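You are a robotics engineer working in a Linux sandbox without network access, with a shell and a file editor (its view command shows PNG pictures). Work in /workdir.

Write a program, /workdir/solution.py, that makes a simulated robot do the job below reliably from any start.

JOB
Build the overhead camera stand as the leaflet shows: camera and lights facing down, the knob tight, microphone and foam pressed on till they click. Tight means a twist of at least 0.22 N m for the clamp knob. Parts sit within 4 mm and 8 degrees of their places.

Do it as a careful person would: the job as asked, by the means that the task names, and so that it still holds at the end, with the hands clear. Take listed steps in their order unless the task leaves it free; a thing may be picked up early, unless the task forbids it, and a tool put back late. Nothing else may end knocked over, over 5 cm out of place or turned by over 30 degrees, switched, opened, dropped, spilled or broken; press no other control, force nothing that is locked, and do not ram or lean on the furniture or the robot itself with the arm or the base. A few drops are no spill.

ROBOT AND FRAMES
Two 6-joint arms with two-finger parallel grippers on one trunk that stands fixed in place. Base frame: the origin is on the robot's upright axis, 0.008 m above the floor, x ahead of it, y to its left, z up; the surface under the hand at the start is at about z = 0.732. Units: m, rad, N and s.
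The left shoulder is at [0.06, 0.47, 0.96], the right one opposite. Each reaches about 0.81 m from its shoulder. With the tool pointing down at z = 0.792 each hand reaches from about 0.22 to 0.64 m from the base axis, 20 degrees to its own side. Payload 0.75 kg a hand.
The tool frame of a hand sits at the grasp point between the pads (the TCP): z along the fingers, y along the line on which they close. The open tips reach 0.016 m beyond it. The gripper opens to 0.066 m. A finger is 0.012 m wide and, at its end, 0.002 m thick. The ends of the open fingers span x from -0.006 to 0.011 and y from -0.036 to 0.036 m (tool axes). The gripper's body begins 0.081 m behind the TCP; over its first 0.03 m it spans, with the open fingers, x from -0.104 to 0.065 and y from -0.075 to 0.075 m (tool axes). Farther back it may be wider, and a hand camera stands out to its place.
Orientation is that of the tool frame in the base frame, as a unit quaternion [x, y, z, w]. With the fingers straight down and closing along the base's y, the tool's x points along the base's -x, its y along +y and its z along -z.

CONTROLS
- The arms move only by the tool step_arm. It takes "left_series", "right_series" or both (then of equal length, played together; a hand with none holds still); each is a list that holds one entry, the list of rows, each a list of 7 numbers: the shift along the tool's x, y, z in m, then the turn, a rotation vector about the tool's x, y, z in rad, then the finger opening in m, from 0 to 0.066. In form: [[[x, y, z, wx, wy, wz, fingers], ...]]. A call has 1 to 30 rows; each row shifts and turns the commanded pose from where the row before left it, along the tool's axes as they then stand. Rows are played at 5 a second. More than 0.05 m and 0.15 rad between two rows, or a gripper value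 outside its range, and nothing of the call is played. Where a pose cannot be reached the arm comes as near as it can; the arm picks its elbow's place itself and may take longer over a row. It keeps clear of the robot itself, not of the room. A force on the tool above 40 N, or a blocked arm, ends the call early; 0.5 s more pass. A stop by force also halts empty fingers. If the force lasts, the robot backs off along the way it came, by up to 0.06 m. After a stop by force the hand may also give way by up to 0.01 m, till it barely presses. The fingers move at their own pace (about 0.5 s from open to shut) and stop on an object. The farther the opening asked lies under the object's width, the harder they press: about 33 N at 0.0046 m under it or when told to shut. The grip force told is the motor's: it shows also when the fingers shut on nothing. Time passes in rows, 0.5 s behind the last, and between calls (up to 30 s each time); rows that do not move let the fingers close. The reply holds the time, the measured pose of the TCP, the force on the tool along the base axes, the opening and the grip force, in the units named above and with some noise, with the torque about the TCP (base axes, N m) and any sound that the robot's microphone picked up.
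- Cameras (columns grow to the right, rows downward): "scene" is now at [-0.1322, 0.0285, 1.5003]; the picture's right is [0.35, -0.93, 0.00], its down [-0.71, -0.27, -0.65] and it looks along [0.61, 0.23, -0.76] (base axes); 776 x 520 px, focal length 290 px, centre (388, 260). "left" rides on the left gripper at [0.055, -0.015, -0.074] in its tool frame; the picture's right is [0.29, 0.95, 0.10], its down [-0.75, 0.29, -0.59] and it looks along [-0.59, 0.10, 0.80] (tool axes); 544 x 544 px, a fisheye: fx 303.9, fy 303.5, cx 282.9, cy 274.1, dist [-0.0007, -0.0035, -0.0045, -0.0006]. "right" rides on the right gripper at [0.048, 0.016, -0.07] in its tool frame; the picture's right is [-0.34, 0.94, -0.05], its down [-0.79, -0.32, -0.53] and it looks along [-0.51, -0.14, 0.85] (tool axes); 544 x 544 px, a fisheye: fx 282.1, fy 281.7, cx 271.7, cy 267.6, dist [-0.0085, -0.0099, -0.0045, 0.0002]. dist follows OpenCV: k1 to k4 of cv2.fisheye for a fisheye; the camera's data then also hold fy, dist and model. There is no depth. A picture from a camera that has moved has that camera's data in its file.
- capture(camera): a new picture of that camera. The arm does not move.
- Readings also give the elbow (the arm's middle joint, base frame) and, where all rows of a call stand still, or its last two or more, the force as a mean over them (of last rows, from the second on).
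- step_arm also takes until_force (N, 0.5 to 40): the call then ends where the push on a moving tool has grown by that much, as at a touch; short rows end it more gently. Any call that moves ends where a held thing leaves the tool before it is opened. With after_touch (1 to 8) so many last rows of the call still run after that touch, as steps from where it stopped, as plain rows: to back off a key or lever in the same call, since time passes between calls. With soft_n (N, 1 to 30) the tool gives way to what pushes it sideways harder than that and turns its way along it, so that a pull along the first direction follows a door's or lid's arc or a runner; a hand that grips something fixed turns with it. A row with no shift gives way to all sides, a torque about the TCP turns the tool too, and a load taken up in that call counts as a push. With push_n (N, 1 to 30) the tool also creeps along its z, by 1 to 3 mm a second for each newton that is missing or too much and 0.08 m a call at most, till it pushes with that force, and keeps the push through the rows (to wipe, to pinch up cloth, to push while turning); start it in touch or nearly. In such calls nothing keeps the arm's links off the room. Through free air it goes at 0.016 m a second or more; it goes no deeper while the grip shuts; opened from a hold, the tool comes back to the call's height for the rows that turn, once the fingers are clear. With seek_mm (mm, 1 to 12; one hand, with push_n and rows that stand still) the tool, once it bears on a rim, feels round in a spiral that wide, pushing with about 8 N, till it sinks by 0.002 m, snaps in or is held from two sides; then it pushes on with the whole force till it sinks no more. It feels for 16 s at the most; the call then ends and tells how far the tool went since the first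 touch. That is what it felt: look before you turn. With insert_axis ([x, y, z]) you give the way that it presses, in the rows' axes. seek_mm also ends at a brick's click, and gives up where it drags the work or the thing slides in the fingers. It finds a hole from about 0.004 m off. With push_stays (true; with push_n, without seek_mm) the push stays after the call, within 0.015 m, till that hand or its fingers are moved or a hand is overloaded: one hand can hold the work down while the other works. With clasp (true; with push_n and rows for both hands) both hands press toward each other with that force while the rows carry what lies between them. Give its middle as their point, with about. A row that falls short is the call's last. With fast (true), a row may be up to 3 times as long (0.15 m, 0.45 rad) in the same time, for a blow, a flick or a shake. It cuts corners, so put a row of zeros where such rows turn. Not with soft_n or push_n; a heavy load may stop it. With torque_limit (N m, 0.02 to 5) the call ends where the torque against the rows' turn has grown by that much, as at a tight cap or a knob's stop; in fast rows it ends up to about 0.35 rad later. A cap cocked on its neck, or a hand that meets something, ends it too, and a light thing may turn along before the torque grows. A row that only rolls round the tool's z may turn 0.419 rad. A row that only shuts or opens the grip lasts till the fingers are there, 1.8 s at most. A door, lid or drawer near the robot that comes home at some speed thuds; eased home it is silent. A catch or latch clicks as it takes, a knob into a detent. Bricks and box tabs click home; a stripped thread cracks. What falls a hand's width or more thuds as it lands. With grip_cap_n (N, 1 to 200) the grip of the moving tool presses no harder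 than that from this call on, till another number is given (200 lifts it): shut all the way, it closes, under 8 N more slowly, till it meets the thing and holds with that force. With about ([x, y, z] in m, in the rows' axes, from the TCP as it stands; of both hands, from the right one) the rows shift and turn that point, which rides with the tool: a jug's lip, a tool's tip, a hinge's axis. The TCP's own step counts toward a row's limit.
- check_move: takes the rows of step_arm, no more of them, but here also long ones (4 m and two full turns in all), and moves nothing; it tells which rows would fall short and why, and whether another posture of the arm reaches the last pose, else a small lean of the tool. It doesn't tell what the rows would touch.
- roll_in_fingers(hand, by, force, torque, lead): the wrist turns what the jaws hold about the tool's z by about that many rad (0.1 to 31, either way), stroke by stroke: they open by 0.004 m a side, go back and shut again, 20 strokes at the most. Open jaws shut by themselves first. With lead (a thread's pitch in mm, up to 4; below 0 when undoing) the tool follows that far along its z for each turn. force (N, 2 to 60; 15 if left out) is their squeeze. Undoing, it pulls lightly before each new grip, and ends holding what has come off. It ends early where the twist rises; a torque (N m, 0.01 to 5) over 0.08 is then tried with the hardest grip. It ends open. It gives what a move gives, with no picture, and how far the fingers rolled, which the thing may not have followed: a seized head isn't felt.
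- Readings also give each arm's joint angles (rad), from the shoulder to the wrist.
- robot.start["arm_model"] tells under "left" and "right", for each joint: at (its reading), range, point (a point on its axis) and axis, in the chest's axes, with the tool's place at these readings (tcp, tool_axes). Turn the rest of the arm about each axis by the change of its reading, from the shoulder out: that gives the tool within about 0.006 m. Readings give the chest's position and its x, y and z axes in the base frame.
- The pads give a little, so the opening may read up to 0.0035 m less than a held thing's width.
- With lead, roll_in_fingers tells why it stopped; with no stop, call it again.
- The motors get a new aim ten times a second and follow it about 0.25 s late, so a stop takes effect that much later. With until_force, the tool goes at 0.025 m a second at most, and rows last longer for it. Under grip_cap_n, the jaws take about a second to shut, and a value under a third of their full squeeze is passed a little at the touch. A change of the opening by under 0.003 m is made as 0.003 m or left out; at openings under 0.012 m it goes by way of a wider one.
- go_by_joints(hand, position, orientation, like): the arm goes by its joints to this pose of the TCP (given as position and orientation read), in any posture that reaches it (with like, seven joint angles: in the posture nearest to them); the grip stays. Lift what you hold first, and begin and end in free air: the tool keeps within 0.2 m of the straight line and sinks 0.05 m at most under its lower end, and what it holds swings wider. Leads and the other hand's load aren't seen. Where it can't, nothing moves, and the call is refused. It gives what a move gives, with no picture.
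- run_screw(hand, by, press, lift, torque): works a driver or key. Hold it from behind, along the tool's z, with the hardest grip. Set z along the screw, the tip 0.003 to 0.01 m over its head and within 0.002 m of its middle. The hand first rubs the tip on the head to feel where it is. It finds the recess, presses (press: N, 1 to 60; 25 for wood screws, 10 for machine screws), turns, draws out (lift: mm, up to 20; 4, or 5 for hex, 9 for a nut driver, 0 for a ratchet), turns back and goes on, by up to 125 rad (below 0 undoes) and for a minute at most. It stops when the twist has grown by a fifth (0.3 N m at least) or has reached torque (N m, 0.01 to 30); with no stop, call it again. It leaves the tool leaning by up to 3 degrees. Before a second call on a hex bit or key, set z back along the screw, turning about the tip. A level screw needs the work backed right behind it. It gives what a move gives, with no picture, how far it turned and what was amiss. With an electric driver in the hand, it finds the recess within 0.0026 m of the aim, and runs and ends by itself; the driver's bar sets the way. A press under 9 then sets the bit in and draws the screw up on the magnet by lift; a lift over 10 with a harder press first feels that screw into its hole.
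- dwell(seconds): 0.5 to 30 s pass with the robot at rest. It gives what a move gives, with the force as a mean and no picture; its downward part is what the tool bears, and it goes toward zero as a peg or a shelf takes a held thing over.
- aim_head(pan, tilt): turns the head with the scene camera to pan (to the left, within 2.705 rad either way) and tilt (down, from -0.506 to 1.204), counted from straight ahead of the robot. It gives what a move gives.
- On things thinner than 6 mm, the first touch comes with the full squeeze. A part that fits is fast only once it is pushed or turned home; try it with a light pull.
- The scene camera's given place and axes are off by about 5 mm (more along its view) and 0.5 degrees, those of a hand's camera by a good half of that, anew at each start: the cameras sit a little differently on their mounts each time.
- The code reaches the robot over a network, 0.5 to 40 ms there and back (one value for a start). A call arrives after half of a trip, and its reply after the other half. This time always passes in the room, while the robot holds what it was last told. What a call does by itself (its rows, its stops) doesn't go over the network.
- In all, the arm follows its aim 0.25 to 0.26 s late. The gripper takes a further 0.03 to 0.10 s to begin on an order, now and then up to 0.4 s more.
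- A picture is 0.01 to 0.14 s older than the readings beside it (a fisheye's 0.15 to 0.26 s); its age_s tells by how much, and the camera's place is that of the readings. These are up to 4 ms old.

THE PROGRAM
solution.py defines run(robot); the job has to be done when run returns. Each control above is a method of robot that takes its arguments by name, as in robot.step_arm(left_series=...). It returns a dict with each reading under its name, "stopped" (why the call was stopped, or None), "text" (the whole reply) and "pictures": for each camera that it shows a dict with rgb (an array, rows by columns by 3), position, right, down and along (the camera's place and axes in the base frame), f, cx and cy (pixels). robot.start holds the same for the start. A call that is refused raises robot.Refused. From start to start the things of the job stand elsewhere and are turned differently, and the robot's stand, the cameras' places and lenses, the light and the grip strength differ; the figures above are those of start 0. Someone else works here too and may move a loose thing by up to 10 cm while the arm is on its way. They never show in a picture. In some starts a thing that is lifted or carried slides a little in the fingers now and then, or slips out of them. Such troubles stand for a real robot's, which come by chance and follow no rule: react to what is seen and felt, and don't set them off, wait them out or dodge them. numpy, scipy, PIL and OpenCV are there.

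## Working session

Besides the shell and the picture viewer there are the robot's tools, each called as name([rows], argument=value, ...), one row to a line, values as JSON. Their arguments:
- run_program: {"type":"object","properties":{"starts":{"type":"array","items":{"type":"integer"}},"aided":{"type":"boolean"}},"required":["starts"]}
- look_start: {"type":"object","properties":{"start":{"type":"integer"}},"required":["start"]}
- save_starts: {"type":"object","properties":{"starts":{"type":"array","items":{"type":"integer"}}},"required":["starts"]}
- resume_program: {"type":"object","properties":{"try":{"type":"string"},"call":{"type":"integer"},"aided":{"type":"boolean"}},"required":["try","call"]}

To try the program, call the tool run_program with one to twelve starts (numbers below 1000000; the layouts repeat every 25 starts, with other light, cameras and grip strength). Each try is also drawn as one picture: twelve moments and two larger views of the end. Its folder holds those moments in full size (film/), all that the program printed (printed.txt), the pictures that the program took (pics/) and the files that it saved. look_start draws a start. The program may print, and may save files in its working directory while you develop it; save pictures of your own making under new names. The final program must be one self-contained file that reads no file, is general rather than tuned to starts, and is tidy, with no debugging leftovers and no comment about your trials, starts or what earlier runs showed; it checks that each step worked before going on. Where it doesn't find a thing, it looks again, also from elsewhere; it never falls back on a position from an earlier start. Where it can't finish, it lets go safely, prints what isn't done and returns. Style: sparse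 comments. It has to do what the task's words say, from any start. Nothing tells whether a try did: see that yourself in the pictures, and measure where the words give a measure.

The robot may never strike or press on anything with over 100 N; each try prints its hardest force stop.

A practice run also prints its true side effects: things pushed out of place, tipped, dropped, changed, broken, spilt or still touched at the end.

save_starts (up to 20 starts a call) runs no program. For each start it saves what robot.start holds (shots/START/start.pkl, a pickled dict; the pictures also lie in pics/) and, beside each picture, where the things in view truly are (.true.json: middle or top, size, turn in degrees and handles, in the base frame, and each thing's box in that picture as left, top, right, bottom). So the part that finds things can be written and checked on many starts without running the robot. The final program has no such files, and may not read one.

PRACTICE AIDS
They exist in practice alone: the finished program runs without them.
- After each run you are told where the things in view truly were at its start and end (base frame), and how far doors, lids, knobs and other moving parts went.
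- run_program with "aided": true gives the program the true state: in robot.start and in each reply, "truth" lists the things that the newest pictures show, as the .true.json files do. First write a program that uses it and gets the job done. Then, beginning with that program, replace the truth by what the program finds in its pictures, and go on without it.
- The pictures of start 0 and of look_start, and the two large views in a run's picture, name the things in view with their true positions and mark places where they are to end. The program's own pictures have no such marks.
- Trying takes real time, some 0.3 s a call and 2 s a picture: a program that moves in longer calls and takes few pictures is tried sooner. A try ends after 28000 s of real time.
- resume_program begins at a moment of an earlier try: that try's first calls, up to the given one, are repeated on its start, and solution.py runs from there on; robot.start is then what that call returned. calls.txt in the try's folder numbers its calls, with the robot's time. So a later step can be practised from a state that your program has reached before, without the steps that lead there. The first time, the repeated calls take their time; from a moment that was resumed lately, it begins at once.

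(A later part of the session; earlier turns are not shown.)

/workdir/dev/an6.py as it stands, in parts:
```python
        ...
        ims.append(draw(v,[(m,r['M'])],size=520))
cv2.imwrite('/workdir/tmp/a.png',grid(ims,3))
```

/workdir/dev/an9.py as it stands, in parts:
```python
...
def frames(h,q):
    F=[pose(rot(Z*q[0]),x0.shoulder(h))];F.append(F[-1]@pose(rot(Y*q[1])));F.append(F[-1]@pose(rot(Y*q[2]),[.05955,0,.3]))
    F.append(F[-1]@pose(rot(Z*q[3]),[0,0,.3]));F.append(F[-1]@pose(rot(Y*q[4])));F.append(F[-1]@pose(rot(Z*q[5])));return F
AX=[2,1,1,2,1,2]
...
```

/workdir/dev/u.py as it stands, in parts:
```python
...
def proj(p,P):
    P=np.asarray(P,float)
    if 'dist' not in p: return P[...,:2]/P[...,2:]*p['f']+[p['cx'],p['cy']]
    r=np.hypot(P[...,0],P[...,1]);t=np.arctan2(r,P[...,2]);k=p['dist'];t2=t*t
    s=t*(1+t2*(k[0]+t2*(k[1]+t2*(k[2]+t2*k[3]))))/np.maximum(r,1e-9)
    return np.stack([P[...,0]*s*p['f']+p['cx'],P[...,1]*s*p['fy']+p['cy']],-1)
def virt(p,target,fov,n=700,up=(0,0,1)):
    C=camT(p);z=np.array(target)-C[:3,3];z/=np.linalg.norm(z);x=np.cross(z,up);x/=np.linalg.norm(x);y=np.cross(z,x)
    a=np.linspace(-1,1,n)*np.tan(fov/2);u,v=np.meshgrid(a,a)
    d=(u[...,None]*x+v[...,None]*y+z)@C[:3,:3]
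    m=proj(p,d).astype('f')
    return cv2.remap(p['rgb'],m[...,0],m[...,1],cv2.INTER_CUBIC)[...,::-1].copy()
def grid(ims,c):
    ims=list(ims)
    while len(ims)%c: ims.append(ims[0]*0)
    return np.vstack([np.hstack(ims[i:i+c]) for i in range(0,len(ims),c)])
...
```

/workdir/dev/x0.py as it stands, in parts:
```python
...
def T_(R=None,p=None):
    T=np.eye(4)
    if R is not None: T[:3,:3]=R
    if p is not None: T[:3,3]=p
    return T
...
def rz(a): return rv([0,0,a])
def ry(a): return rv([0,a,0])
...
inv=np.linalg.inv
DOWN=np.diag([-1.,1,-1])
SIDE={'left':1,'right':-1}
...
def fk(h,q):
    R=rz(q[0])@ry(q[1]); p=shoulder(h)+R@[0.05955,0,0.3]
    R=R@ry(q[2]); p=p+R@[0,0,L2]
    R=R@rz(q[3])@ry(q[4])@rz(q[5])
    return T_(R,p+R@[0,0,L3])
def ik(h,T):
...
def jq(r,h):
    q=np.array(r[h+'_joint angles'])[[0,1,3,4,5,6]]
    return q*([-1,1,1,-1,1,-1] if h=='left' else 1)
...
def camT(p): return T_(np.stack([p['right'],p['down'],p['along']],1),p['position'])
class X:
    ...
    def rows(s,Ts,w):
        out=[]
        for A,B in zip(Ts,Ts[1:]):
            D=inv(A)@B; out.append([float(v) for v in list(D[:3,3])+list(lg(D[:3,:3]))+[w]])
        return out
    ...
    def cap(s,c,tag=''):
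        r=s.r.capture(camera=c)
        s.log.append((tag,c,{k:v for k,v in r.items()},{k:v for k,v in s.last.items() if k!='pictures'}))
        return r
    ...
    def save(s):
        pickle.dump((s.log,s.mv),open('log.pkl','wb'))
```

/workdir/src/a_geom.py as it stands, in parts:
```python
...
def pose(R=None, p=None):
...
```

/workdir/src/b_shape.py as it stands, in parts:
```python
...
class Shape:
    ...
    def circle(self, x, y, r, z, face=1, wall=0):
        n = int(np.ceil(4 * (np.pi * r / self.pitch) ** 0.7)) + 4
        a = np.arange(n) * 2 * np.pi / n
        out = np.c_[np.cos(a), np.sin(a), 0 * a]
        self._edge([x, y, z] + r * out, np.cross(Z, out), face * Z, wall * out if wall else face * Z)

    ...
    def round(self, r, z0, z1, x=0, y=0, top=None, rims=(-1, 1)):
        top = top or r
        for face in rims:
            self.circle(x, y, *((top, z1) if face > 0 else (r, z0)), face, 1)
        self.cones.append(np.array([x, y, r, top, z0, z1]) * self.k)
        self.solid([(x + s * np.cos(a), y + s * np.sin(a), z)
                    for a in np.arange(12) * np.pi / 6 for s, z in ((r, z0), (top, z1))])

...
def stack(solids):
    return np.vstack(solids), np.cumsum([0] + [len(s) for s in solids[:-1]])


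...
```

```bash
cd /workdir/dev && cat > /tmp/t.py <<'E'
import json,numpy as np
for s in range(25):
    th={}
    for c in('scene','left','right'):
        for t in json.load(open(f'/workdir/shots/{s}/pics/000_{c}.true.json'))['things']: th.setdefault(t['name'],t)
    b=th['stand base'];k=b['size'][0]/.2;a=np.radians(b['yaw']);p=np.array(b['centre'][:2])+.062*k*np.array([-np.sin(a),np.cos(a)])
    print(s,'socket',p.round(3),'yaw',b['yaw'],'L %.3f R %.3f'%(np.hypot(*(p-[.06,.47])),np.hypot(*(p-[.06,-.47]))),[n for n in th if n not in('stand base','post','lamp yoke','spacer block','boom','washer','counterweight','camera','puck light','spare battery','clamp knob','microphone','foam windshield')])
E
python3 /tmp/t.py; python3 -c "
import pickle;s=pickle.load(open('/workdir/shots/0/start.pkl','rb'));print(s.keys());print(s['text'][:1500])"
```

```text
0 socket [0.406 0.089] yaw -92.0 L 0.515 R 0.658 ['painting t-shirt']
1 socket [ 0.422 -0.022] yaw 146.0 L 0.611 R 0.576 ['camera stand board']
2 socket [0.49  0.044] yaw -96.0 L 0.605 R 0.670 ['camera stand board']
3 socket [ 0.536 -0.052] yaw -105.0 L 0.707 R 0.634 ['camera stand board']
4 socket [0.49  0.035] yaw -91.0 L 0.612 R 0.663 ['camera stand board']
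5 socket [0.547 0.015] yaw -95.0 L 0.667 R 0.687 ['camera stand board']
6 socket [0.561 0.043] yaw -86.0 L 0.658 R 0.717 ['camera stand board', 'camera stand leaflet']
7 socket [0.43  0.069] yaw -149.0 L 0.546 R 0.654 ['camera stand board']
8 socket [0.487 0.142] yaw -88.0 L 0.539 R 0.747 ['camera stand board', 'camera stand leaflet']
9 socket [ 0.527 -0.005] yaw -96.0 L 0.666 R 0.659 ['camera stand board']
10 socket [ 0.437 -0.083] yaw -175.0 L 0.670 R 0.540 ['camera stand board']
11 socket [ 0.464 -0.017] yaw -97.0 L 0.633 R 0.607 ['camera stand board']
12 socket [0.44  0.108] yaw -94.0 L 0.525 R 0.691 ['painting t-shirt']
13 socket [ 0.434 -0.027] yaw -97.0 L 0.622 R 0.579 ['camera stand board']
14 socket [0.477 0.085] yaw -82.0 L 0.567 R 0.694 ['camera stand board']
15 socket [0.455 0.073] yaw -97.0 L 0.560 R 0.671 ['camera stand board', 'camera stand leaflet']
16 socket [0.462 0.082] yaw -79.0 L 0.559 R 0.683 ['camera stand board']
17 socket [0.523 0.058] yaw -95.0 L 0.620 R 0.702 ['camera stand board']
18 socket [0.502 0.156] yaw -86.0 L 0.542 R 0.766 ['camera stand board']
19 socket [ 0.532 -0.024] yaw -98.0 L 0.683 R 0.649 ['camera stand board']
20 socket [ 0.548 -0.031] yaw -94.0 L 0.700 R 0.656 ['camera stand board']
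21 socket [0.444 0.087] yaw -89.0 L 0.542 R 0.676 ['camera stand board']
22 socket [0.457 0.163] yaw -1.0 L 0.502 R 0.747 ['camera stand board']
23 socket [0.453 0.007] yaw -94.0 L 0.607 R 0.618 ['camera stand board', 'camera stand leaflet']
24 socket [ 0.346 -0.069] yaw 78.0 L 0.610 R 0.493 ['camera stand board']
dict_keys(['stopped', 'text', 'time_s', 'left_position', 'left_orientation', 'left_wrist_force', 'left_ft_torque', 'left_width', 'left_grip_force', 'left_joint angles', 'left_elbow', 'right_position', 'right_orientation', 'right_wrist_force', 'right_ft_torque', 'right_width', 'right_grip_force', 'right_joint angles', 'right_elbow', 'chest position', 'chest axes', 'head pan, tilt', 'pictures', 'arm_model'])
time_s: 0.0
left_position: [0.401, 0.4498, 1.0308]
left_orientation: [0.001, 1.0, 0.001, -0.009]
left_wrist_force: [-0.7, -0.8, 0.0]
left_ft_torque: [-0.01, 0.0, 0.01]
left_width: 0.066
left_grip_force: 0.2
left_joint angles: [0.059, -0.042, 0.0, 1.719, -0.002, 1.484, 0.058]
left_elbow: [0.107, 0.4671, 1.262]
right_position: [0.3943, -0.6053, 0.9419]
right_orientation: [0.002, 1.0, 0.004, -0.012]
right_wrist_force: [0.0, -0.3, -0.5]
right_ft_torque: [0.0, 0.01, -0.01]
right_width: 0.066
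right_grip_force: 0.0
right_joint angles: [-0.384, 0.094, 0.0, 1.857, -0.002, 1.216, -0.38]
right_elbow: [0.1409, -0.5032, 1.2531]
chest position: [0.0001, 0.0001, 0.9599]
chest axes: [[1.0, -0.0003, 0.0], [0.0003, 1.0, 0.0], [0.0, 0.0, 1.0]]
head pan, tilt: [0.363, 0.86]
```

```bash
cd /workdir/dev && cat > an11.py <<'E'
from an9 import *
st=int(sys.argv[1]);h=sys.argv[2]
log,mv=pickle.load(open(f'/workdir/runs/007_start{st}/log.pkl','rb'))
prev=None
i=0
for hh,B,r in mv:
    if hh!=h: continue
    q=x0.jq(r,h);c=x0.ik(h,B);F=frames(h,q);p=np.array(r[h+'_position'])
    f=np.array(r[h+'_wrist_force']);t=np.array(r[h+'_ft_torque'])
    tau=np.array([(np.cross(p-F[j][:3,3],f)+t)@F[j][:3,AX[j]] for j in range(6)])
    extra=[l[:60] for l in r['text'].split('\n') if not l.startswith(('time_s','left_','right_','chest','head')) and 'joints allow' not in l]
    fm=lambda a,f='%5.0f':''.join(f%x for x in a)
    if prev is not None and (i<30 or 38<i<62): print(i,'dq',fm((q-prev)*1000,'%6.0f'),' e',fm((q-c)*1000,'%4.0f'),' tau',fm(tau,'%6.2f'),extra or '')
    prev=q;i+=1
E
python3 an11.py 11 left
```

```text
1 dq   -579   690  -159    92  -218   391  e   -0  -6   4 -14   6   3  tau   0.03  0.07  1.20 -0.07  0.88 -0.03 
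2 dq      0     1    -2     2    -6     0  e   -0  -5   2 -12   0   3  tau   0.50  0.14  1.11  0.13  0.78 -0.02 
3 dq      0     2    -1     0     2     0  e   -0  -3   1 -12   2   3  tau   0.18  0.44  1.43  0.06  0.81  0.00 
4 dq      0     2    -2     0     2     0  e   -0  -1  -1 -12   4   3  tau  -0.02  0.22  1.13 -0.03  0.67  0.02 
5 dq      0     0    -2     0     2     0  e   -0  -1  -3 -12   6   3  tau   0.11  0.23  1.16  0.00  0.73 -0.01 
6 dq     20  -403   676 -1058  -788   822  e   -6  12  -7   1   6  -4  tau   0.23  0.25 -0.78 -0.07 -0.38  0.04 
7 dq   -218    31  -318   641   477  -900  e    2  -8   6  -6   1   9  tau  -0.11  0.39  1.19  0.11  0.58  0.00 
8 dq   -401   368  -894   347   581   358  e    0   0  -2   3   6  -8  tau  -0.08  0.82  1.34 -0.08  0.83 -0.04 
9 dq    546   264  -309  -223   134   516  e    1   0  -2   4   1  -2  tau   0.06 -0.16  0.55  0.09  0.78 -0.05 
10 dq   -578  -422   782   295  -242  -761  e    1  20 -10   7   3   3  tau   0.42 -0.42 -1.40  0.28 -0.80  0.06 
11 dq    192   272  -701   -79    30    30  e   -4   2  -3   4   7  -3  tau  -0.36  0.58  1.40 -0.12  1.19 -0.01 
12 dq    177  -834  1340  -398  -653   520  e   -6  12  -6   3  -1  -7  tau  -0.12  0.09 -0.70 -0.14 -0.41 -0.01 
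13 dq   -472   790 -1077   737   337 -1726  e    2  -2   6  -1   2   6  tau   0.61  0.18  1.16  0.04  0.95  0.01 
14 dq    412  -707   969  -817  -452  1222  e   -5  11  -4   8   3  -7  tau   0.19  0.16 -0.59 -0.04 -0.36 -0.03 
15 dq   -265   105    80   731   -72  -899  e    6  -7  -5  10   1  -4  tau  -0.02 -0.38 -0.33  0.02 -0.07  0.01 
16 dq    424   234  -605  -338   684   530  e    0  -4   4  -5   4   1  tau  -0.10  0.41  1.09  0.02  0.61 -0.02 
17 dq   -455   311  -185    -9  -113   -85  e    3  -2  -2   6   9   3  tau  -0.28  0.06  1.27 -0.01  1.02  0.08 
18 dq    387    55    62  -176  -197  -248  e   -1  -3 -14   5   9  -3  tau  -0.14 -0.07  0.22  0.05  0.18  0.07 
19 dq      7  -164    -8   176   308  1239  e   -4  20   4  -4  -0  -5  tau   0.11  1.19  0.47 -0.01 -0.21 -0.07 
20 dq    -89  -562   556   155   -94 -1077  e    7   7  -5  -4  -4   5  tau   0.10  0.00 -0.69  0.16 -0.51  0.06 
21 dq    155   650  -368  -787  -473  -162  e   -1  -2   5  -6   8  12  tau  -0.79  0.11  1.29  0.13  0.89  0.02 
22 dq   -111  -234   393   552     5   415  e    6  16  -9   2  -1  -8  tau   0.03  0.15 -0.97 -0.12 -0.66 -0.05 
23 dq   -456   206  -724   396   592    93  e    2  -3   6   1   2  -3  tau  -0.04  0.83  1.53 -0.24  0.86 -0.06 
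24 dq    374  -836  1129  -288  -677   504  e   -5   3   2   8  -6 -10  tau  -0.32 -0.07 -1.15 -0.14 -0.60 -0.00 
25 dq   -126   534  -311  -201  -157 -2604  e    7  -6   3   6   7  -2  tau  -0.10  0.31  1.18  0.12  0.62  0.07 
26 dq    -80   145  -209    86   143   555  e    6  -5   3   5   2  -9  tau  -0.01 -0.11  0.77 -0.03  0.45 -0.08 
27 dq    -88   171  -716   323   524 -1556  e    6  -4   9  -0  -2   7  tau   0.16  0.43  1.50 -0.04  1.07  0.02 
28 dq    137  -353   803  -327  -650   272  e   -2  17  -8   4   6  -6  tau   0.08  0.36 -0.91 -0.00 -0.58  0.01 
29 dq    -89     5    54   241   -76    49  e    8  -5  -4   6   5  -5  tau   0.54 -0.16  0.23  0.11  0.17  0.01 
39 dq    -59     2    -2     3     1     0  e   -1   2  -5   7   9  -3  tau   0.66  0.34  1.20  0.16  0.73 -0.02 
40 dq     61     1    -1    -1     2     0  e    0   3  -6   6  11  -3  tau  -0.14  0.05  0.72  0.00  0.49  0.04 
41 dq     -2    58     0    -4    -2     0  e   -2   1  -6   2   9  -3  tau   0.32 -0.08  0.82  0.14  0.56  0.01 
42 dq      2   -37     0     4    -7     0  e    0  24  -6   6   2  -3  tau  -0.08  0.33 -0.63 -0.02 -0.53  0.01 
43 dq      0   -61     0    -4     0     0  e    0  23  -6   2   2  -3  tau   0.03  0.74 -0.51 -0.02 -0.58 -0.02 
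44 dq      0    33     0     4     4     0  e    0  -4  -6   6   6  -3  tau   0.19 -0.07  0.40  0.07  0.35  0.02 
45 dq      0     6    47    -2     5     0  e    0   2 -19   4  11  -3  tau   0.43 -0.27 -0.45  0.05 -0.23 -0.06 
46 dq      0     0   -40    -2    -7     0  e    0   2   1   2   4  -3  tau  -0.39  0.86  1.76 -0.14  0.93 -0.03 
47 dq      0     0   -62     7     4    -2  e    0   2  -1   9   8  -5  tau  -0.41  0.40  1.36 -0.07  0.83  0.05 
48 dq      0     0    51    -8    -6     2  e    0   2 -10   1   2  -3  tau  -0.11 -0.26 -0.61 -0.04 -0.36 -0.02 
49 dq      0     0     0   120     4     0  e    0   2 -10   1   6  -3  tau   0.37 -0.71 -0.43  0.08 -0.08 -0.02 
50 dq      0     0     0  -115     5     3  e    0   2 -10   6  11  -0  tau   0.06  0.01  0.61  0.05  0.39  0.02 
51 dq      0     0     0  -122    -3     0  e    0   2 -10   4   8  -0  tau   0.33 -0.46 -0.09  0.10  0.09  0.01 
52 dq      0     0     0   115     3     0  e    0   2 -10  -1  11  -0  tau   0.24 -0.01  0.44  0.06  0.29  0.02 
53 dq      0     0     0     3   110    -2  e    0   2 -10   2   1  -2  tau  -0.07 -0.46 -0.85 -0.04 -0.47 -0.02 
54 dq      0     0     0     0  -113     0  e    0   2 -10   2   8  -2  tau   0.16 -0.37 -0.08  0.06  0.07 -0.00 
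55 dq      0     0     0    -1  -119     2  e    0   2 -10   1   9  -0  tau   0.21 -0.17  0.11  0.04  0.16 -0.03 
56 dq      0     0     0     5   115    -2  e    0   2 -10   6   4  -2  tau  -0.35  0.34  0.69 -0.07  0.33  0.04 
57 dq      0     0     0    -5     0   116  e    0   2 -10   1   4  -6  tau  -0.72 -0.27  0.08 -0.22  0.17  0.02 
58 dq      0     0     0     3     2  -109  e    0   2 -10   4   6   5  tau  -0.13  0.17  0.40 -0.05  0.21  0.02 
59 dq      0     0     0    -5     2  -116  e    0   2 -10  -1   8   9  tau  -0.01 -0.36 -0.12  0.06  0.06  0.03 
60 dq      0     0     0     5     0   102  e    0   2 -10   4   8  -9  tau  -0.07  0.15  0.71  0.02  0.43  0.03 
61 dq      0     0     0     0     0     0  e    0   2 -10   4   8  -9  tau   0.04 -0.33  0.23 -0.02  0.25 -0.03 
```

```bash
cd /workdir/dev && cat > an11.py <<'E'
from an9 import *
st=int(sys.argv[1]);h=sys.argv[2]
log,mv=pickle.load(open(f'/workdir/runs/007_start{st}/log.pkl','rb'))
prev=None
i=0
for hh,B,r in mv:
    if hh!=h: continue
    q=x0.jq(r,h);c=x0.ik(h,B);F=frames(h,q);p=np.array(r[h+'_position'])
    f=np.array(r[h+'_wrist_force']);t=np.array(r[h+'_ft_torque'])
    fm=lambda a,f='%5.0f':''.join(f%x for x in a)
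    if 61<i<110: print(i,'dc',fm((c-pc)*1000,'%5.1f'),'dq',fm((q-prev)*1000,'%4.0f'),' e',fm((q-c)*1000,'%5.1f'),' ep',fm((p-B[:3,3])*1000,'%5.1f'),'F',fm(f,'%5.1f'))
    prev=q;pc=c;i+=1
E
python3 an11.py 11 left
```

```text
62 dc   3.4  3.7 -6.4 -1.3  2.7  4.1 dq    0   0   0  -2   1   4  e  -3.0 -2.2 -3.3  3.2  6.8 -9.2  ep  -1.4 -0.6  1.8 F  -1.9  3.3  0.3
63 dc   3.4  3.7 -6.4 -1.3  2.7  4.1 dq    0   3  -3  -1   4   5  e  -6.4 -2.9  0.1  3.5  8.1 -8.2  ep  -2.5 -0.6  0.8 F  -2.8  4.0  0.4
64 dc   3.4  3.8 -6.5 -1.3  2.7  4.0 dq    4   5  -7   0   2   4  e  -5.8 -1.7 -0.4  4.8  7.4 -8.3  ep  -2.7 -0.7  1.0 F  -3.1  3.0  0.6
65 dc   3.4  3.8 -6.5 -1.3  2.8  4.0 dq    3   4  -7  -2   3   5  e  -6.2 -1.5 -0.8  4.1  7.6 -7.3  ep  -2.9 -0.7  0.8 F  -1.9  3.0  0.6
66 dc   3.3  3.8 -6.6 -1.3  2.8  4.0 dq    3   2  -6  -2   5   3  e  -6.5 -3.3 -0.2  3.3  9.8 -8.3  ep  -3.0 -0.4  1.4 F  -2.9  2.8  1.0
67 dc   3.3  3.9 -6.7 -1.2  2.8  4.0 dq    4   5  -5   0   0   4  e  -5.8 -2.2  1.4  4.6  7.0 -8.2  ep  -2.9 -0.3  0.4 F  -3.8  2.7  0.1
68 dc   3.3  3.9 -6.7 -1.2  2.9  3.9 dq    3   3  -7  -2   4   3  e  -6.2 -3.1  1.2  3.8  8.1 -9.2  ep  -3.0 -0.2  1.2 F  -3.0  2.7 -0.9
69 dc   3.3  3.9 -6.8 -1.2  2.9  3.9 dq    2   7 -10   0   3   2  e  -7.5  0.0 -2.0  5.0  8.2-11.0  ep  -2.9 -1.1  0.7 F  -3.5  3.5 -0.2
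70 dc   3.3  4.0 -6.9 -1.2  2.9  3.9 dq    4   2  -7  -1   4   5  e  -6.7 -2.0 -2.2  5.2  9.3 -9.9  ep  -2.8 -0.7  0.9 F  -3.4  3.4 -0.4
71 dc   3.3  4.0 -6.9 -1.2  3.0  3.8 dq    3   5  -6  -2   2   4  e  -7.0 -0.9 -1.3  4.4  8.3 -9.7  ep  -3.1 -1.0  0.4 F  -2.5  3.8  0.2
72 dc  -3.3 -4.0  6.9  1.2 -3.0 -3.8 dq    0   0   0   0   0   0  e  -3.7  3.0 -8.2  3.2 11.3 -5.9  ep  -1.1 -0.9  0.5 F  -0.6  0.3  0.7
73 dc  -3.3 -4.0  6.9  1.2 -2.9 -3.9 dq    0   0   0   0  -2   0  e  -0.5  7.0-15.0  2.0 12.2 -2.0  ep   1.2 -1.2  0.7 F   1.0 -2.4  0.2
74 dc  -3.3 -3.9  6.8  1.2 -2.9 -3.9 dq    0   0   7   0  -4  -2  e   2.8 10.9-14.8  0.8 11.1 -0.2  ep   2.1  0.3 -2.0 F   2.8 -1.8  0.3
75 dc  -3.3 -3.9  6.7  1.2 -2.9 -3.9 dq    0   0   6   2  -1  -3  e   6.2 14.8-15.6  1.6 13.0  0.8  ep   3.5  1.3 -3.5 F   2.1 -1.9  0.3
76 dc  -3.3 -3.9  6.7  1.2 -2.8 -4.0 dq   -3   0   7   1  -6  -4  e   6.5 18.7-15.2  1.3  9.8  0.7  ep   3.4  1.0 -5.4 F   3.1 -3.5 -1.3
77 dc  -3.3 -3.8  6.6  1.3 -2.8 -4.0 dq   -4   0   7   0  -1  -5  e   5.8 22.5-14.8  0.1 11.6 -0.3  ep   3.4  1.8 -8.0 F   2.6 -3.9 -0.9
78 dc  -3.4 -3.8  6.5  1.3 -2.8 -4.0 dq   -2  -1   7   2  -2  -2  e   7.2 25.3-14.4  0.8 12.4  1.7  ep   3.8  2.4 -8.8 F   3.8 -3.7 -0.6
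79 dc  -3.4 -3.8  6.5  1.3 -2.7 -4.0 dq   -3  -4   3   0  -2  -3  e   7.6 25.1-17.9 -0.5 13.1  2.8  ep   3.8  1.9 -8.5 F   3.8 -3.6 -1.0
80 dc  -3.4 -3.7  6.4  1.3 -2.7 -4.1 dq   -5  -3   7   2  -3  -7  e   6.0 25.8-17.3  0.2 12.8 -0.2  ep   3.1  1.3 -8.2 F   2.7 -3.1 -0.9
81 dc  -3.4 -3.7  6.4  1.3 -2.7 -4.1 dq   -2  -4   7   2  -6  -2  e   7.4 25.6-16.7  0.9  9.5  1.9  ep   3.6  1.4 -9.0 F   4.2 -3.6 -0.6
82 dc  -3.4 -3.7  6.3  1.3 -2.6 -4.1 dq   -3  -5  11   1  -3  -5  e   7.8 24.2-12.0  0.6  9.1  1.1  ep   2.9  2.0 -9.2 F   3.4 -4.4 -1.7
83 dc  -3.4 -3.7  6.3  1.3 -2.6 -4.2 dq   -4  -5   7   0  -4  -4  e   7.2 22.9-11.2 -0.8  7.7  1.2  ep   3.5  2.1 -8.6 F   4.0 -3.8 -0.7
84 dc  -3.5 -3.6  6.2  1.4 -2.6 -4.2 dq   -3  -2   5   2  -1  -5  e   7.7 24.5-12.4 -0.1  9.3  0.4  ep   3.3  2.0 -9.0 F   2.9 -3.9 -0.9
85 dc  -3.5 -3.6  6.1  1.4 -2.5 -4.2 dq   -4  -4   3   2  -2  -3  e   7.2 24.1-15.6  0.5  9.8  1.6  ep   3.8  1.3 -8.2 F   4.0 -3.3 -1.7
86 dc  13.8 14.6-24.9 -5.4 10.3 16.7 dq    0  -1 -10  -2   7   6  e  -6.6  8.6 -0.7  3.9  6.5 -9.1  ep  -3.4 -0.3 -4.7 F  -2.0  1.6 -0.9
87 dc   0.0 -2.7 -2.7  0.0  5.3 -0.0 dq    2   0   0   0   3   2  e  -4.6 11.2  2.0  3.9  4.1 -7.0  ep  -2.9  0.8 -6.9 F  -1.1  0.9 -0.7
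88 dc   0.0 -2.7 -2.7  0.0  5.4 -0.0 dq    0   0  -4   0   7   0  e  -4.6 13.9  0.7  3.8  5.8 -7.0  ep  -3.1  1.0 -8.0 F  -0.5  1.3 -1.8
89 dc   0.0 -2.6 -2.8  0.0  5.4 -0.0 dq    0   0  -5   0   6   0  e  -4.6 16.5 -1.5  3.8  6.4 -7.0  ep  -2.5  0.4 -8.1 F  -1.1  1.5 -1.3
90 dc   0.0 -2.6 -2.8  0.0  5.4 -0.0 dq    0   0   0   0   3   0  e  -4.6 19.1  1.3  3.8  4.0 -7.0  ep  -2.8  0.9-10.3 F  -0.5 -1.2 -2.4
91 dc   0.0 -2.6 -2.9  0.0  5.4 -0.0 dq    0   0  -7   0   5   2  e  -4.6 21.6 -2.9  3.8  3.6 -4.9  ep  -2.3  0.5-10.9 F   0.7 -0.9 -1.6
92 dc   0.0 -2.5 -2.9  0.0  5.4 -0.0 dq    0  -2   0   0   6   0  e  -4.6 22.2  0.0  3.8  4.2 -4.9  ep  -3.0  1.1-12.5 F  -0.1  0.1 -1.7
93 dc   0.0 -2.5 -2.9  0.0  5.4 -0.0 dq    0   0   0   0   3   0  e  -4.6 24.7  3.0  3.8  1.8 -4.9  ep  -3.2  1.2-13.5 F  -0.2 -1.0 -2.8
94 dc   0.0 -2.5 -3.0  0.0  5.5 -0.0 dq    0  -2  -5   0   7   0  e  -4.6 25.1  1.0  3.7  3.3 -4.9  ep  -2.8  1.1-13.6 F   0.2 -0.5 -2.1
95 dc   0.0 -2.4 -3.0  0.0  5.5 -0.0 dq    0  -5   0   0   4   0  e  -4.6 22.5  4.0  3.7  1.8 -4.8  ep  -3.0  1.3-12.8 F   0.1 -1.1 -2.4
96 dc   0.0 -2.4 -3.1  0.0  5.5 -0.0 dq    0  -2  -4   0   7   0  e  -4.6 22.9  3.1  3.7  3.3 -4.8  ep  -3.1  1.3-13.8 F  -0.1  0.5 -2.0
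97 dc   0.0  2.4  3.1 -0.0 -5.5  0.0 dq    0   0   0   0  -2   0  e  -4.6 20.5  0.0  3.7  6.8 -4.8  ep  -2.8  1.0-11.3 F   0.5 -1.7 -1.3
98 dc   0.0  2.4  3.0 -0.0 -5.5  0.0 dq    0   0   0   0  -5   0  e  -4.6 18.1 -3.0  3.7  7.3 -4.9  ep  -2.5  0.4 -9.1 F   0.0 -0.9 -1.0
99 dc   0.0  2.5  3.0 -0.0 -5.5  0.0 dq    0   0   0   0  -6   0  e  -4.6 15.7 -6.0  3.8  6.8 -4.9  ep  -1.9 -0.6 -6.9 F  -0.5 -2.3 -0.5
100 dc   0.0  2.5  2.9 -0.0 -5.4  0.0 dq    0   0   0   0  -5   0  e  -4.6 13.2 -9.0  3.8  7.2 -4.9  ep  -1.4 -1.2 -4.6 F   0.0 -1.7  0.4
101 dc   0.0  2.5  2.9 -0.0 -5.4  0.0 dq    0   0   0  -2  -5   0  e  -4.6 10.6-11.9  1.8  7.6 -4.9  ep  -0.6 -2.3 -2.0 F   1.4 -1.9 -0.5
102 dc   0.0  2.6  2.9 -0.0 -5.4  0.0 dq    0   0   2   0  -5   0  e  -4.6  8.1-12.7  1.8  8.0 -5.0  ep  -0.8 -2.5 -0.9 F   2.1 -1.4  0.0
103 dc   0.0  2.6  2.8 -0.0 -5.4  0.0 dq    0   0   2   0  -4   0  e  -4.6  5.5-13.5  1.8  9.4 -5.0  ep  -0.6 -2.7  0.7 F   0.9 -2.3  0.4
104 dc   0.0  2.6  2.8 -0.0 -5.4  0.0 dq    0   0   2   0  -7   0  e  -4.6  2.9-14.3  1.8  7.8 -5.0  ep  -0.1 -3.0  2.5 F   1.0 -2.4  0.8
105 dc   0.0  2.7  2.7 -0.0 -5.4  0.0 dq    0   0   5   0  -7   2  e  -4.6  0.2-12.0  1.9  6.1 -3.0  ep  -0.3 -3.0  3.5 F   0.0 -0.8  1.1
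106 dc   0.0  2.7  2.7 -0.0 -5.3  0.0 dq    0   0   5   0  -7   0  e  -4.6 -2.4 -9.7  1.9  4.5 -3.1  ep  -0.3 -2.6  3.8 F  -0.1 -0.1  0.6
107 dc   0.0  2.7  2.6 -0.0 -5.3  0.0 dq    0   4   0   0  -2   0  e  -4.6 -1.2-12.3  1.9  7.8 -3.1  ep  -0.3 -2.9  4.5 F  -0.4 -0.1  1.0
108 dc   0.0  2.7  2.6 -0.0 -5.3  0.0 dq    0   1   7   0  -7   0  e  -4.6 -2.9 -7.8  1.9  6.1 -3.1  ep  -0.7 -2.5  3.9 F   0.3 -0.1  0.9
109 dc   0.0  2.8  2.5 -0.0 -5.3  0.0 dq    0   2   0   0  -5   0  e  -4.6 -3.7-10.3  1.9  6.4 -3.2  ep  -0.3 -2.8  5.1 F   0.9 -0.6  1.0
```

```bash
cd /workdir/dev && cat > /tmp/t.py <<'E'
import json,numpy as np,cv2,pickle,sys
sys.path.insert(0,'/workdir/dev')
from u import *
ims=[]
for s in (1,2,3,4,5,6,9,11,17,19,20,23):
    p=pickle.load(open(f'/workdir/shots/{s}/start.pkl','rb'))['pictures']['scene']
    k=420;u,v=np.meshgrid(np.arange(500),np.arange(270))
    P=np.stack([0.82-v/k,0.65-u/k,0*u+0.745],-1);M=inv(camT(p));m=proj(p,P@M[:3,:3].T+M[:3,3]).astype('f')
    im=cv2.remap(p['rgb'],m[...,0],m[...,1],cv2.INTER_CUBIC)[...,::-1].copy()
    px=lambda x,y:(int((0.65-y)*k),int((0.82-x)*k))
    for y in(.47,-.47): cv2.circle(im,px(.06,y),int(.53*k),(0,255,0),1,cv2.LINE_AA)
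    cv2.putText(im,str(s),(5,20),0,.7,(0,255,255),2);ims.append(im)
cv2.imwrite('/workdir/tmp/a.png',grid(ims,3))
E
python3 /tmp/t.py
```

```text
(no output)
```

View /workdir/tmp/a.png

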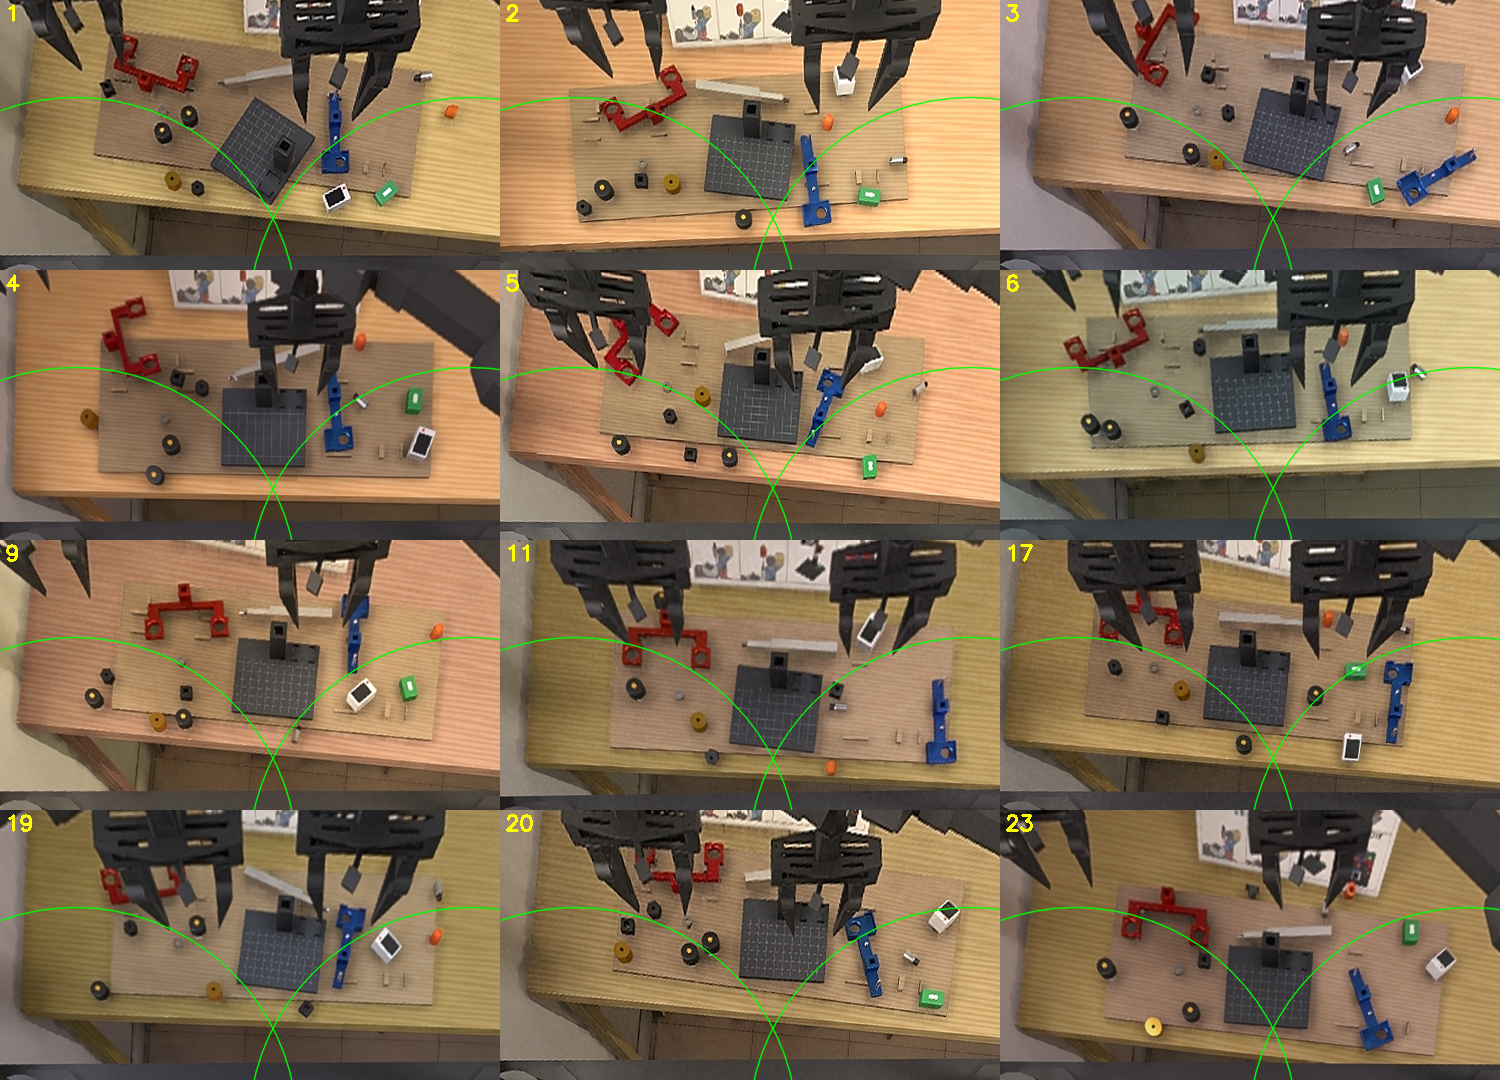

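```bash
cd /workdir && cat > dev/e2.py <<'E'
def run(robot):
    x=X(robot)
    def like(h,q):
        q=q*([-1,1,1,-1,1,-1] if h=='left' else 1); return [float(v) for v in np.r_[q[:2],0,q[2:]]]
    def extra(r): return [l for l in r['text'].split('\n') if not l.startswith(('time_s','left_','right_','chest','head')) and 'joints allow' not in l]
    def gj(h,q):
        q=np.array(q,float);T=fk(h,q);t=x.last['time_s'];t1=time.time()
        try: x.last=robot.go_by_joints(hand=h,position=[float(v) for v in T[:3,3]],orientation=[float(v) for v in Rot.from_matrix(T[:3,:3]).as_quat()],like=like(h,q))
        except robot.Refused as e: print('refused',e);return
        x.cmd[h]=T;print('gj',h,q.round(2),((jq(x.last,h)-q)*1000).round(0),round(x.last['time_s']-t,2),round(time.time()-t1,2),x.last['stopped'],extra(x.last))
    def gr(h,qa,qb,n,**k):
        qa,qb=np.array(qa,float),np.array(qb,float);t=x.last['time_s'];t1=time.time()
        x.last=robot.step_arm(**{h+'_series':[x.rows([fk(h,qa+(qb-qa)*u) for u in np.linspace(0,1,n+1)],.066)]},**k)
        x.cmd[h]=fk(h,qb);print('rows',h,qb.round(2),((jq(x.last,h)-qb)*1000).round(0),round(x.last['time_s']-t,2),round(time.time()-t1,2),x.last['stopped'],extra(x.last))
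    for h in SIDE: gj(h,[0.1*SIDE[h],-0.2,1.7,0,1.5,0])
    h='left'
    gj(h,[0.1,-0.2,1.7,0,1.5,0]);gj(h,[0.12,-0.2,1.7,0,1.5,0]);gj(h,[0.2,-0.1,1.6,0.1,1.4,0.1])
    a=[-.3,-.1,1.9,0.3,.8,0];b=[-.3,-.1,1.9,0.3,-.8,0]
    gj(h,a);gr(h,a,b,13);gr(h,b,a,12);gr(h,a,b,30);gr(h,b,a,29)
    c=[-.5,0,2,-.6,-.7,1];gr(h,a,c,20);gr(h,c,a,21);gr(h,a,c,7,fast=True);gj(h,a);gj(h,c);gj(h,[-.3,-.1,1.9,0.3,.05,0]);gr(h,[-.3,-.1,1.9,0.3,.05,0],[-.4,0,1.9,0.3,-.05,0],10);gj(h,a)
    gj(h,ik(h,T_(rz(-1.3)@ry(-.95)@DOWN,[.38,.12,1.08])))
    for roll in(0,.8,1.57,2.4,3.0,-1.57):
        gj('right',ik('right',T_(rz(.8)@DOWN@rz(roll),[.40,-.12,.95])));x.cap('left',('grip',roll))
    x.save()
E
cat dev/x0.py dev/e2.py > solution.py
```

```text
(no output)
```

run_program(starts=[4], aided=true)

```text
start 4: the program ran to its end; ended at 58 s after 31 calls; force stops 0; side effects: none; picture: runs/008_start4/film.png
truly, at the start (base frame, m): stand base middle [0.429, 0.036, 0.78], turned -91.0 degrees; post middle [0.574, 0.014, 0.757], turned -47.0 degrees; lamp yoke middle [0.635, 0.35, 0.762], turned 15.0 degrees; spacer block middle [0.545, 0.238, 0.754], turned -108.0 degrees; boom middle [0.471, -0.128, 0.767], turned -83.0 degrees; washer middle [0.451, 0.268, 0.755], turned 97.0 degrees; counterweight middle [0.453, 0.446, 0.752], turned -79.0 degrees; camera middle [0.382, -0.323, 0.761], turned -19.0 degrees; puck light middle [0.318, 0.287, 0.757], turned 48.0 degrees; puck light middle [0.382, 0.249, 0.761], turned -155.0 degrees; spare battery middle [0.486, -0.309, 0.756], turned -5.0 degrees; clamp knob middle [0.516, 0.178, 0.757], turned 24.0 degrees; microphone middle [0.489, -0.187, 0.756], turned 133.0 degrees; foam windshield middle [0.621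, -0.186, 0.759], turned -92.0 degrees; camera stand board middle [0.483, 0.035, 0.748], turned -91.0 degrees
truly, at the end (base frame, m): stand base middle [0.429, 0.036, 0.78], turned -91.0 degrees; post middle [0.574, 0.014, 0.757], turned -47.0 degrees; lamp yoke middle [0.635, 0.35, 0.762], turned 15.0 degrees; spacer block middle [0.545, 0.238, 0.754], turned -108.0 degrees; boom middle [0.471, -0.128, 0.767], turned -83.0 degrees; washer middle [0.451, 0.268, 0.755], turned 97.0 degrees; counterweight middle [0.453, 0.446, 0.752], turned -79.0 degrees; camera middle [0.382, -0.323, 0.761], turned -19.0 degrees; puck light middle [0.318, 0.287, 0.757], turned 48.0 degrees; puck light middle [0.382, 0.249, 0.761], turned -155.0 degrees; spare battery middle [0.486, -0.309, 0.756], turned -5.0 degrees; clamp knob middle [0.516, 0.178, 0.757], turned 24.0 degrees; microphone middle [0.489, -0.187, 0.756], turned 133.0 degrees; foam windshield middle [0.621, -0.186, 0.759], turned -92.0 degrees; camera stand board middle [0.483, 0.035, 0.748], turned -91.0 degrees; camera stand leaflet middle [0.81, 0.027, 0.876], turned -92.0 degrees
gj left [ 0.1 -0.2  1.7  0.   1.5  0. ] [-2. 24.  0.  2.  4. -3.] 1.1 0.78 None []
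gj right [-0.1 -0.2  1.7  0.   1.5  0. ] [ 2. 20.  0.  0.  3.  2.] 2.0 1.28 None []
gj left [ 0.1 -0.2  1.7  0.   1.5  0. ] [-2. 18.  3.  3.  1. -3.] 0.7 0.42 None []
gj left [ 0.12 -0.2   1.7   0.    1.5   0.  ] [-5. 17.  7.  2. -1. -3.] 0.7 0.48 None []
gj left [ 0.2 -0.1  1.6  0.1  1.4  0.1] [-5.  4. 18. -2.  8. -6.] 0.9 0.57 None []
gj left [-0.3 -0.1  1.9  0.3  0.8  0. ] [ 3. 14.  4. -9.  6.  7.] 1.4 1.2 None []
rows left [-0.3 -0.1  1.9  0.3 -0.8  0. ] [-7. 14. 15. -2. 13.  5.] 3.1 1.94 None []
rows left [-0.3 -0.1  1.9  0.3  0.8  0. ] [ 0. 14. 15. -7. -9.  2.] 2.9 1.9 None []
rows left [-0.3 -0.1  1.9  0.3 -0.8  0. ] [-2. 14. 15.  9. 13. -3.] 6.6 4.4 None []
rows left [-0.3 -0.1  1.9  0.3  0.8  0. ] [ 2. 14. 13. -5.  6.  7.] 6.5 4.45 None []
rows left [-0.5  0.   2.  -0.6 -0.7  1. ] [11.  3.  0.  5. 19. -7.] 4.5 3.1 None []
rows left [-0.3 -0.1  1.9  0.3  0.8  0. ] [-4. 14. 23. -3. -2.  7.] 4.8 2.81 None []
rows left [-0.5  0.   2.  -0.6 -0.7  1. ] [ 3.  2.  4. -2. 12.  2.] 1.9 1.45 None []
gj left [-0.3 -0.1  1.9  0.3  0.8  0. ] [  0.  23.  16. -12.  -1.  16.] 2.4 1.57 None []
refused it found no way there; nothing moved
gj left [-0.3  -0.1   1.9   0.3   0.05  0.  ] [  3.  21.  13.  23.  13. -26.] 1.6 1.0 None []
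rows left [-0.4   0.    1.9   0.3  -0.05  0.  ] [  4.   3.  11. -59.   1.  59.] 2.5 1.82 None []
gj left [-0.3 -0.1  1.9  0.3  0.8  0. ] [-4. 23. 15. -2. -1. -3.] 1.7 1.14 None []
gj left [-0.61 -0.05  1.84 -0.88  0.74  1.18] [  3.   5.  19.  15.   1. -15.] 2.0 1.36 None []
gj right [ 0.8   0.48  1.25  0.    1.41 -0.  ] [-1. 10. 16.  2.  6.  2.] 1.8 1.48 None []
gj right [0.8  0.48 1.25 0.   1.41 0.8 ] [-1. 12. 11.  0. -1. -9.] 1.3 0.88 None []
gj right [0.8  0.48 1.25 0.   1.41 1.57] [ -1.  12.  11.   2.  -4. -10.] 1.3 0.8 None []
gj right [0.8  0.48 1.25 0.   1.41 2.4 ] [-1. 12. 11.  2.  1. -9.] 1.4 0.88 None []
gj right [0.8  0.48 1.25 0.   1.41 3.  ] [ -1.  12.  11.   0.  -4. -10.] 1.2 0.78 None []
gj right [ 0.8   0.48  1.25  0.    1.41 -1.57] [-1. 14. 11. -3. -8.  8.] 4.1 2.69 None []
```

```bash
cd /workdir/dev && cat > /tmp/t.py <<'E'
import sys; sys.path.insert(0,'/workdir/dev')
from u import *
L,mv=pickle.load(open('/workdir/runs/008_start4/log.pkl','rb'))
ims=[]
for tag,c,r,last in L:
    p=r['pictures'][c];T=pose(last,'right')
    ims.append(virt(p,T[:3,3]-.1*T[:3,2],1.3,480))
cv2.imwrite('/workdir/tmp/a.png',(255*(grid(ims,3)/255.)**.6).astype('u1'))
E
python3 /tmp/t.py
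```

```text
(no output)
```

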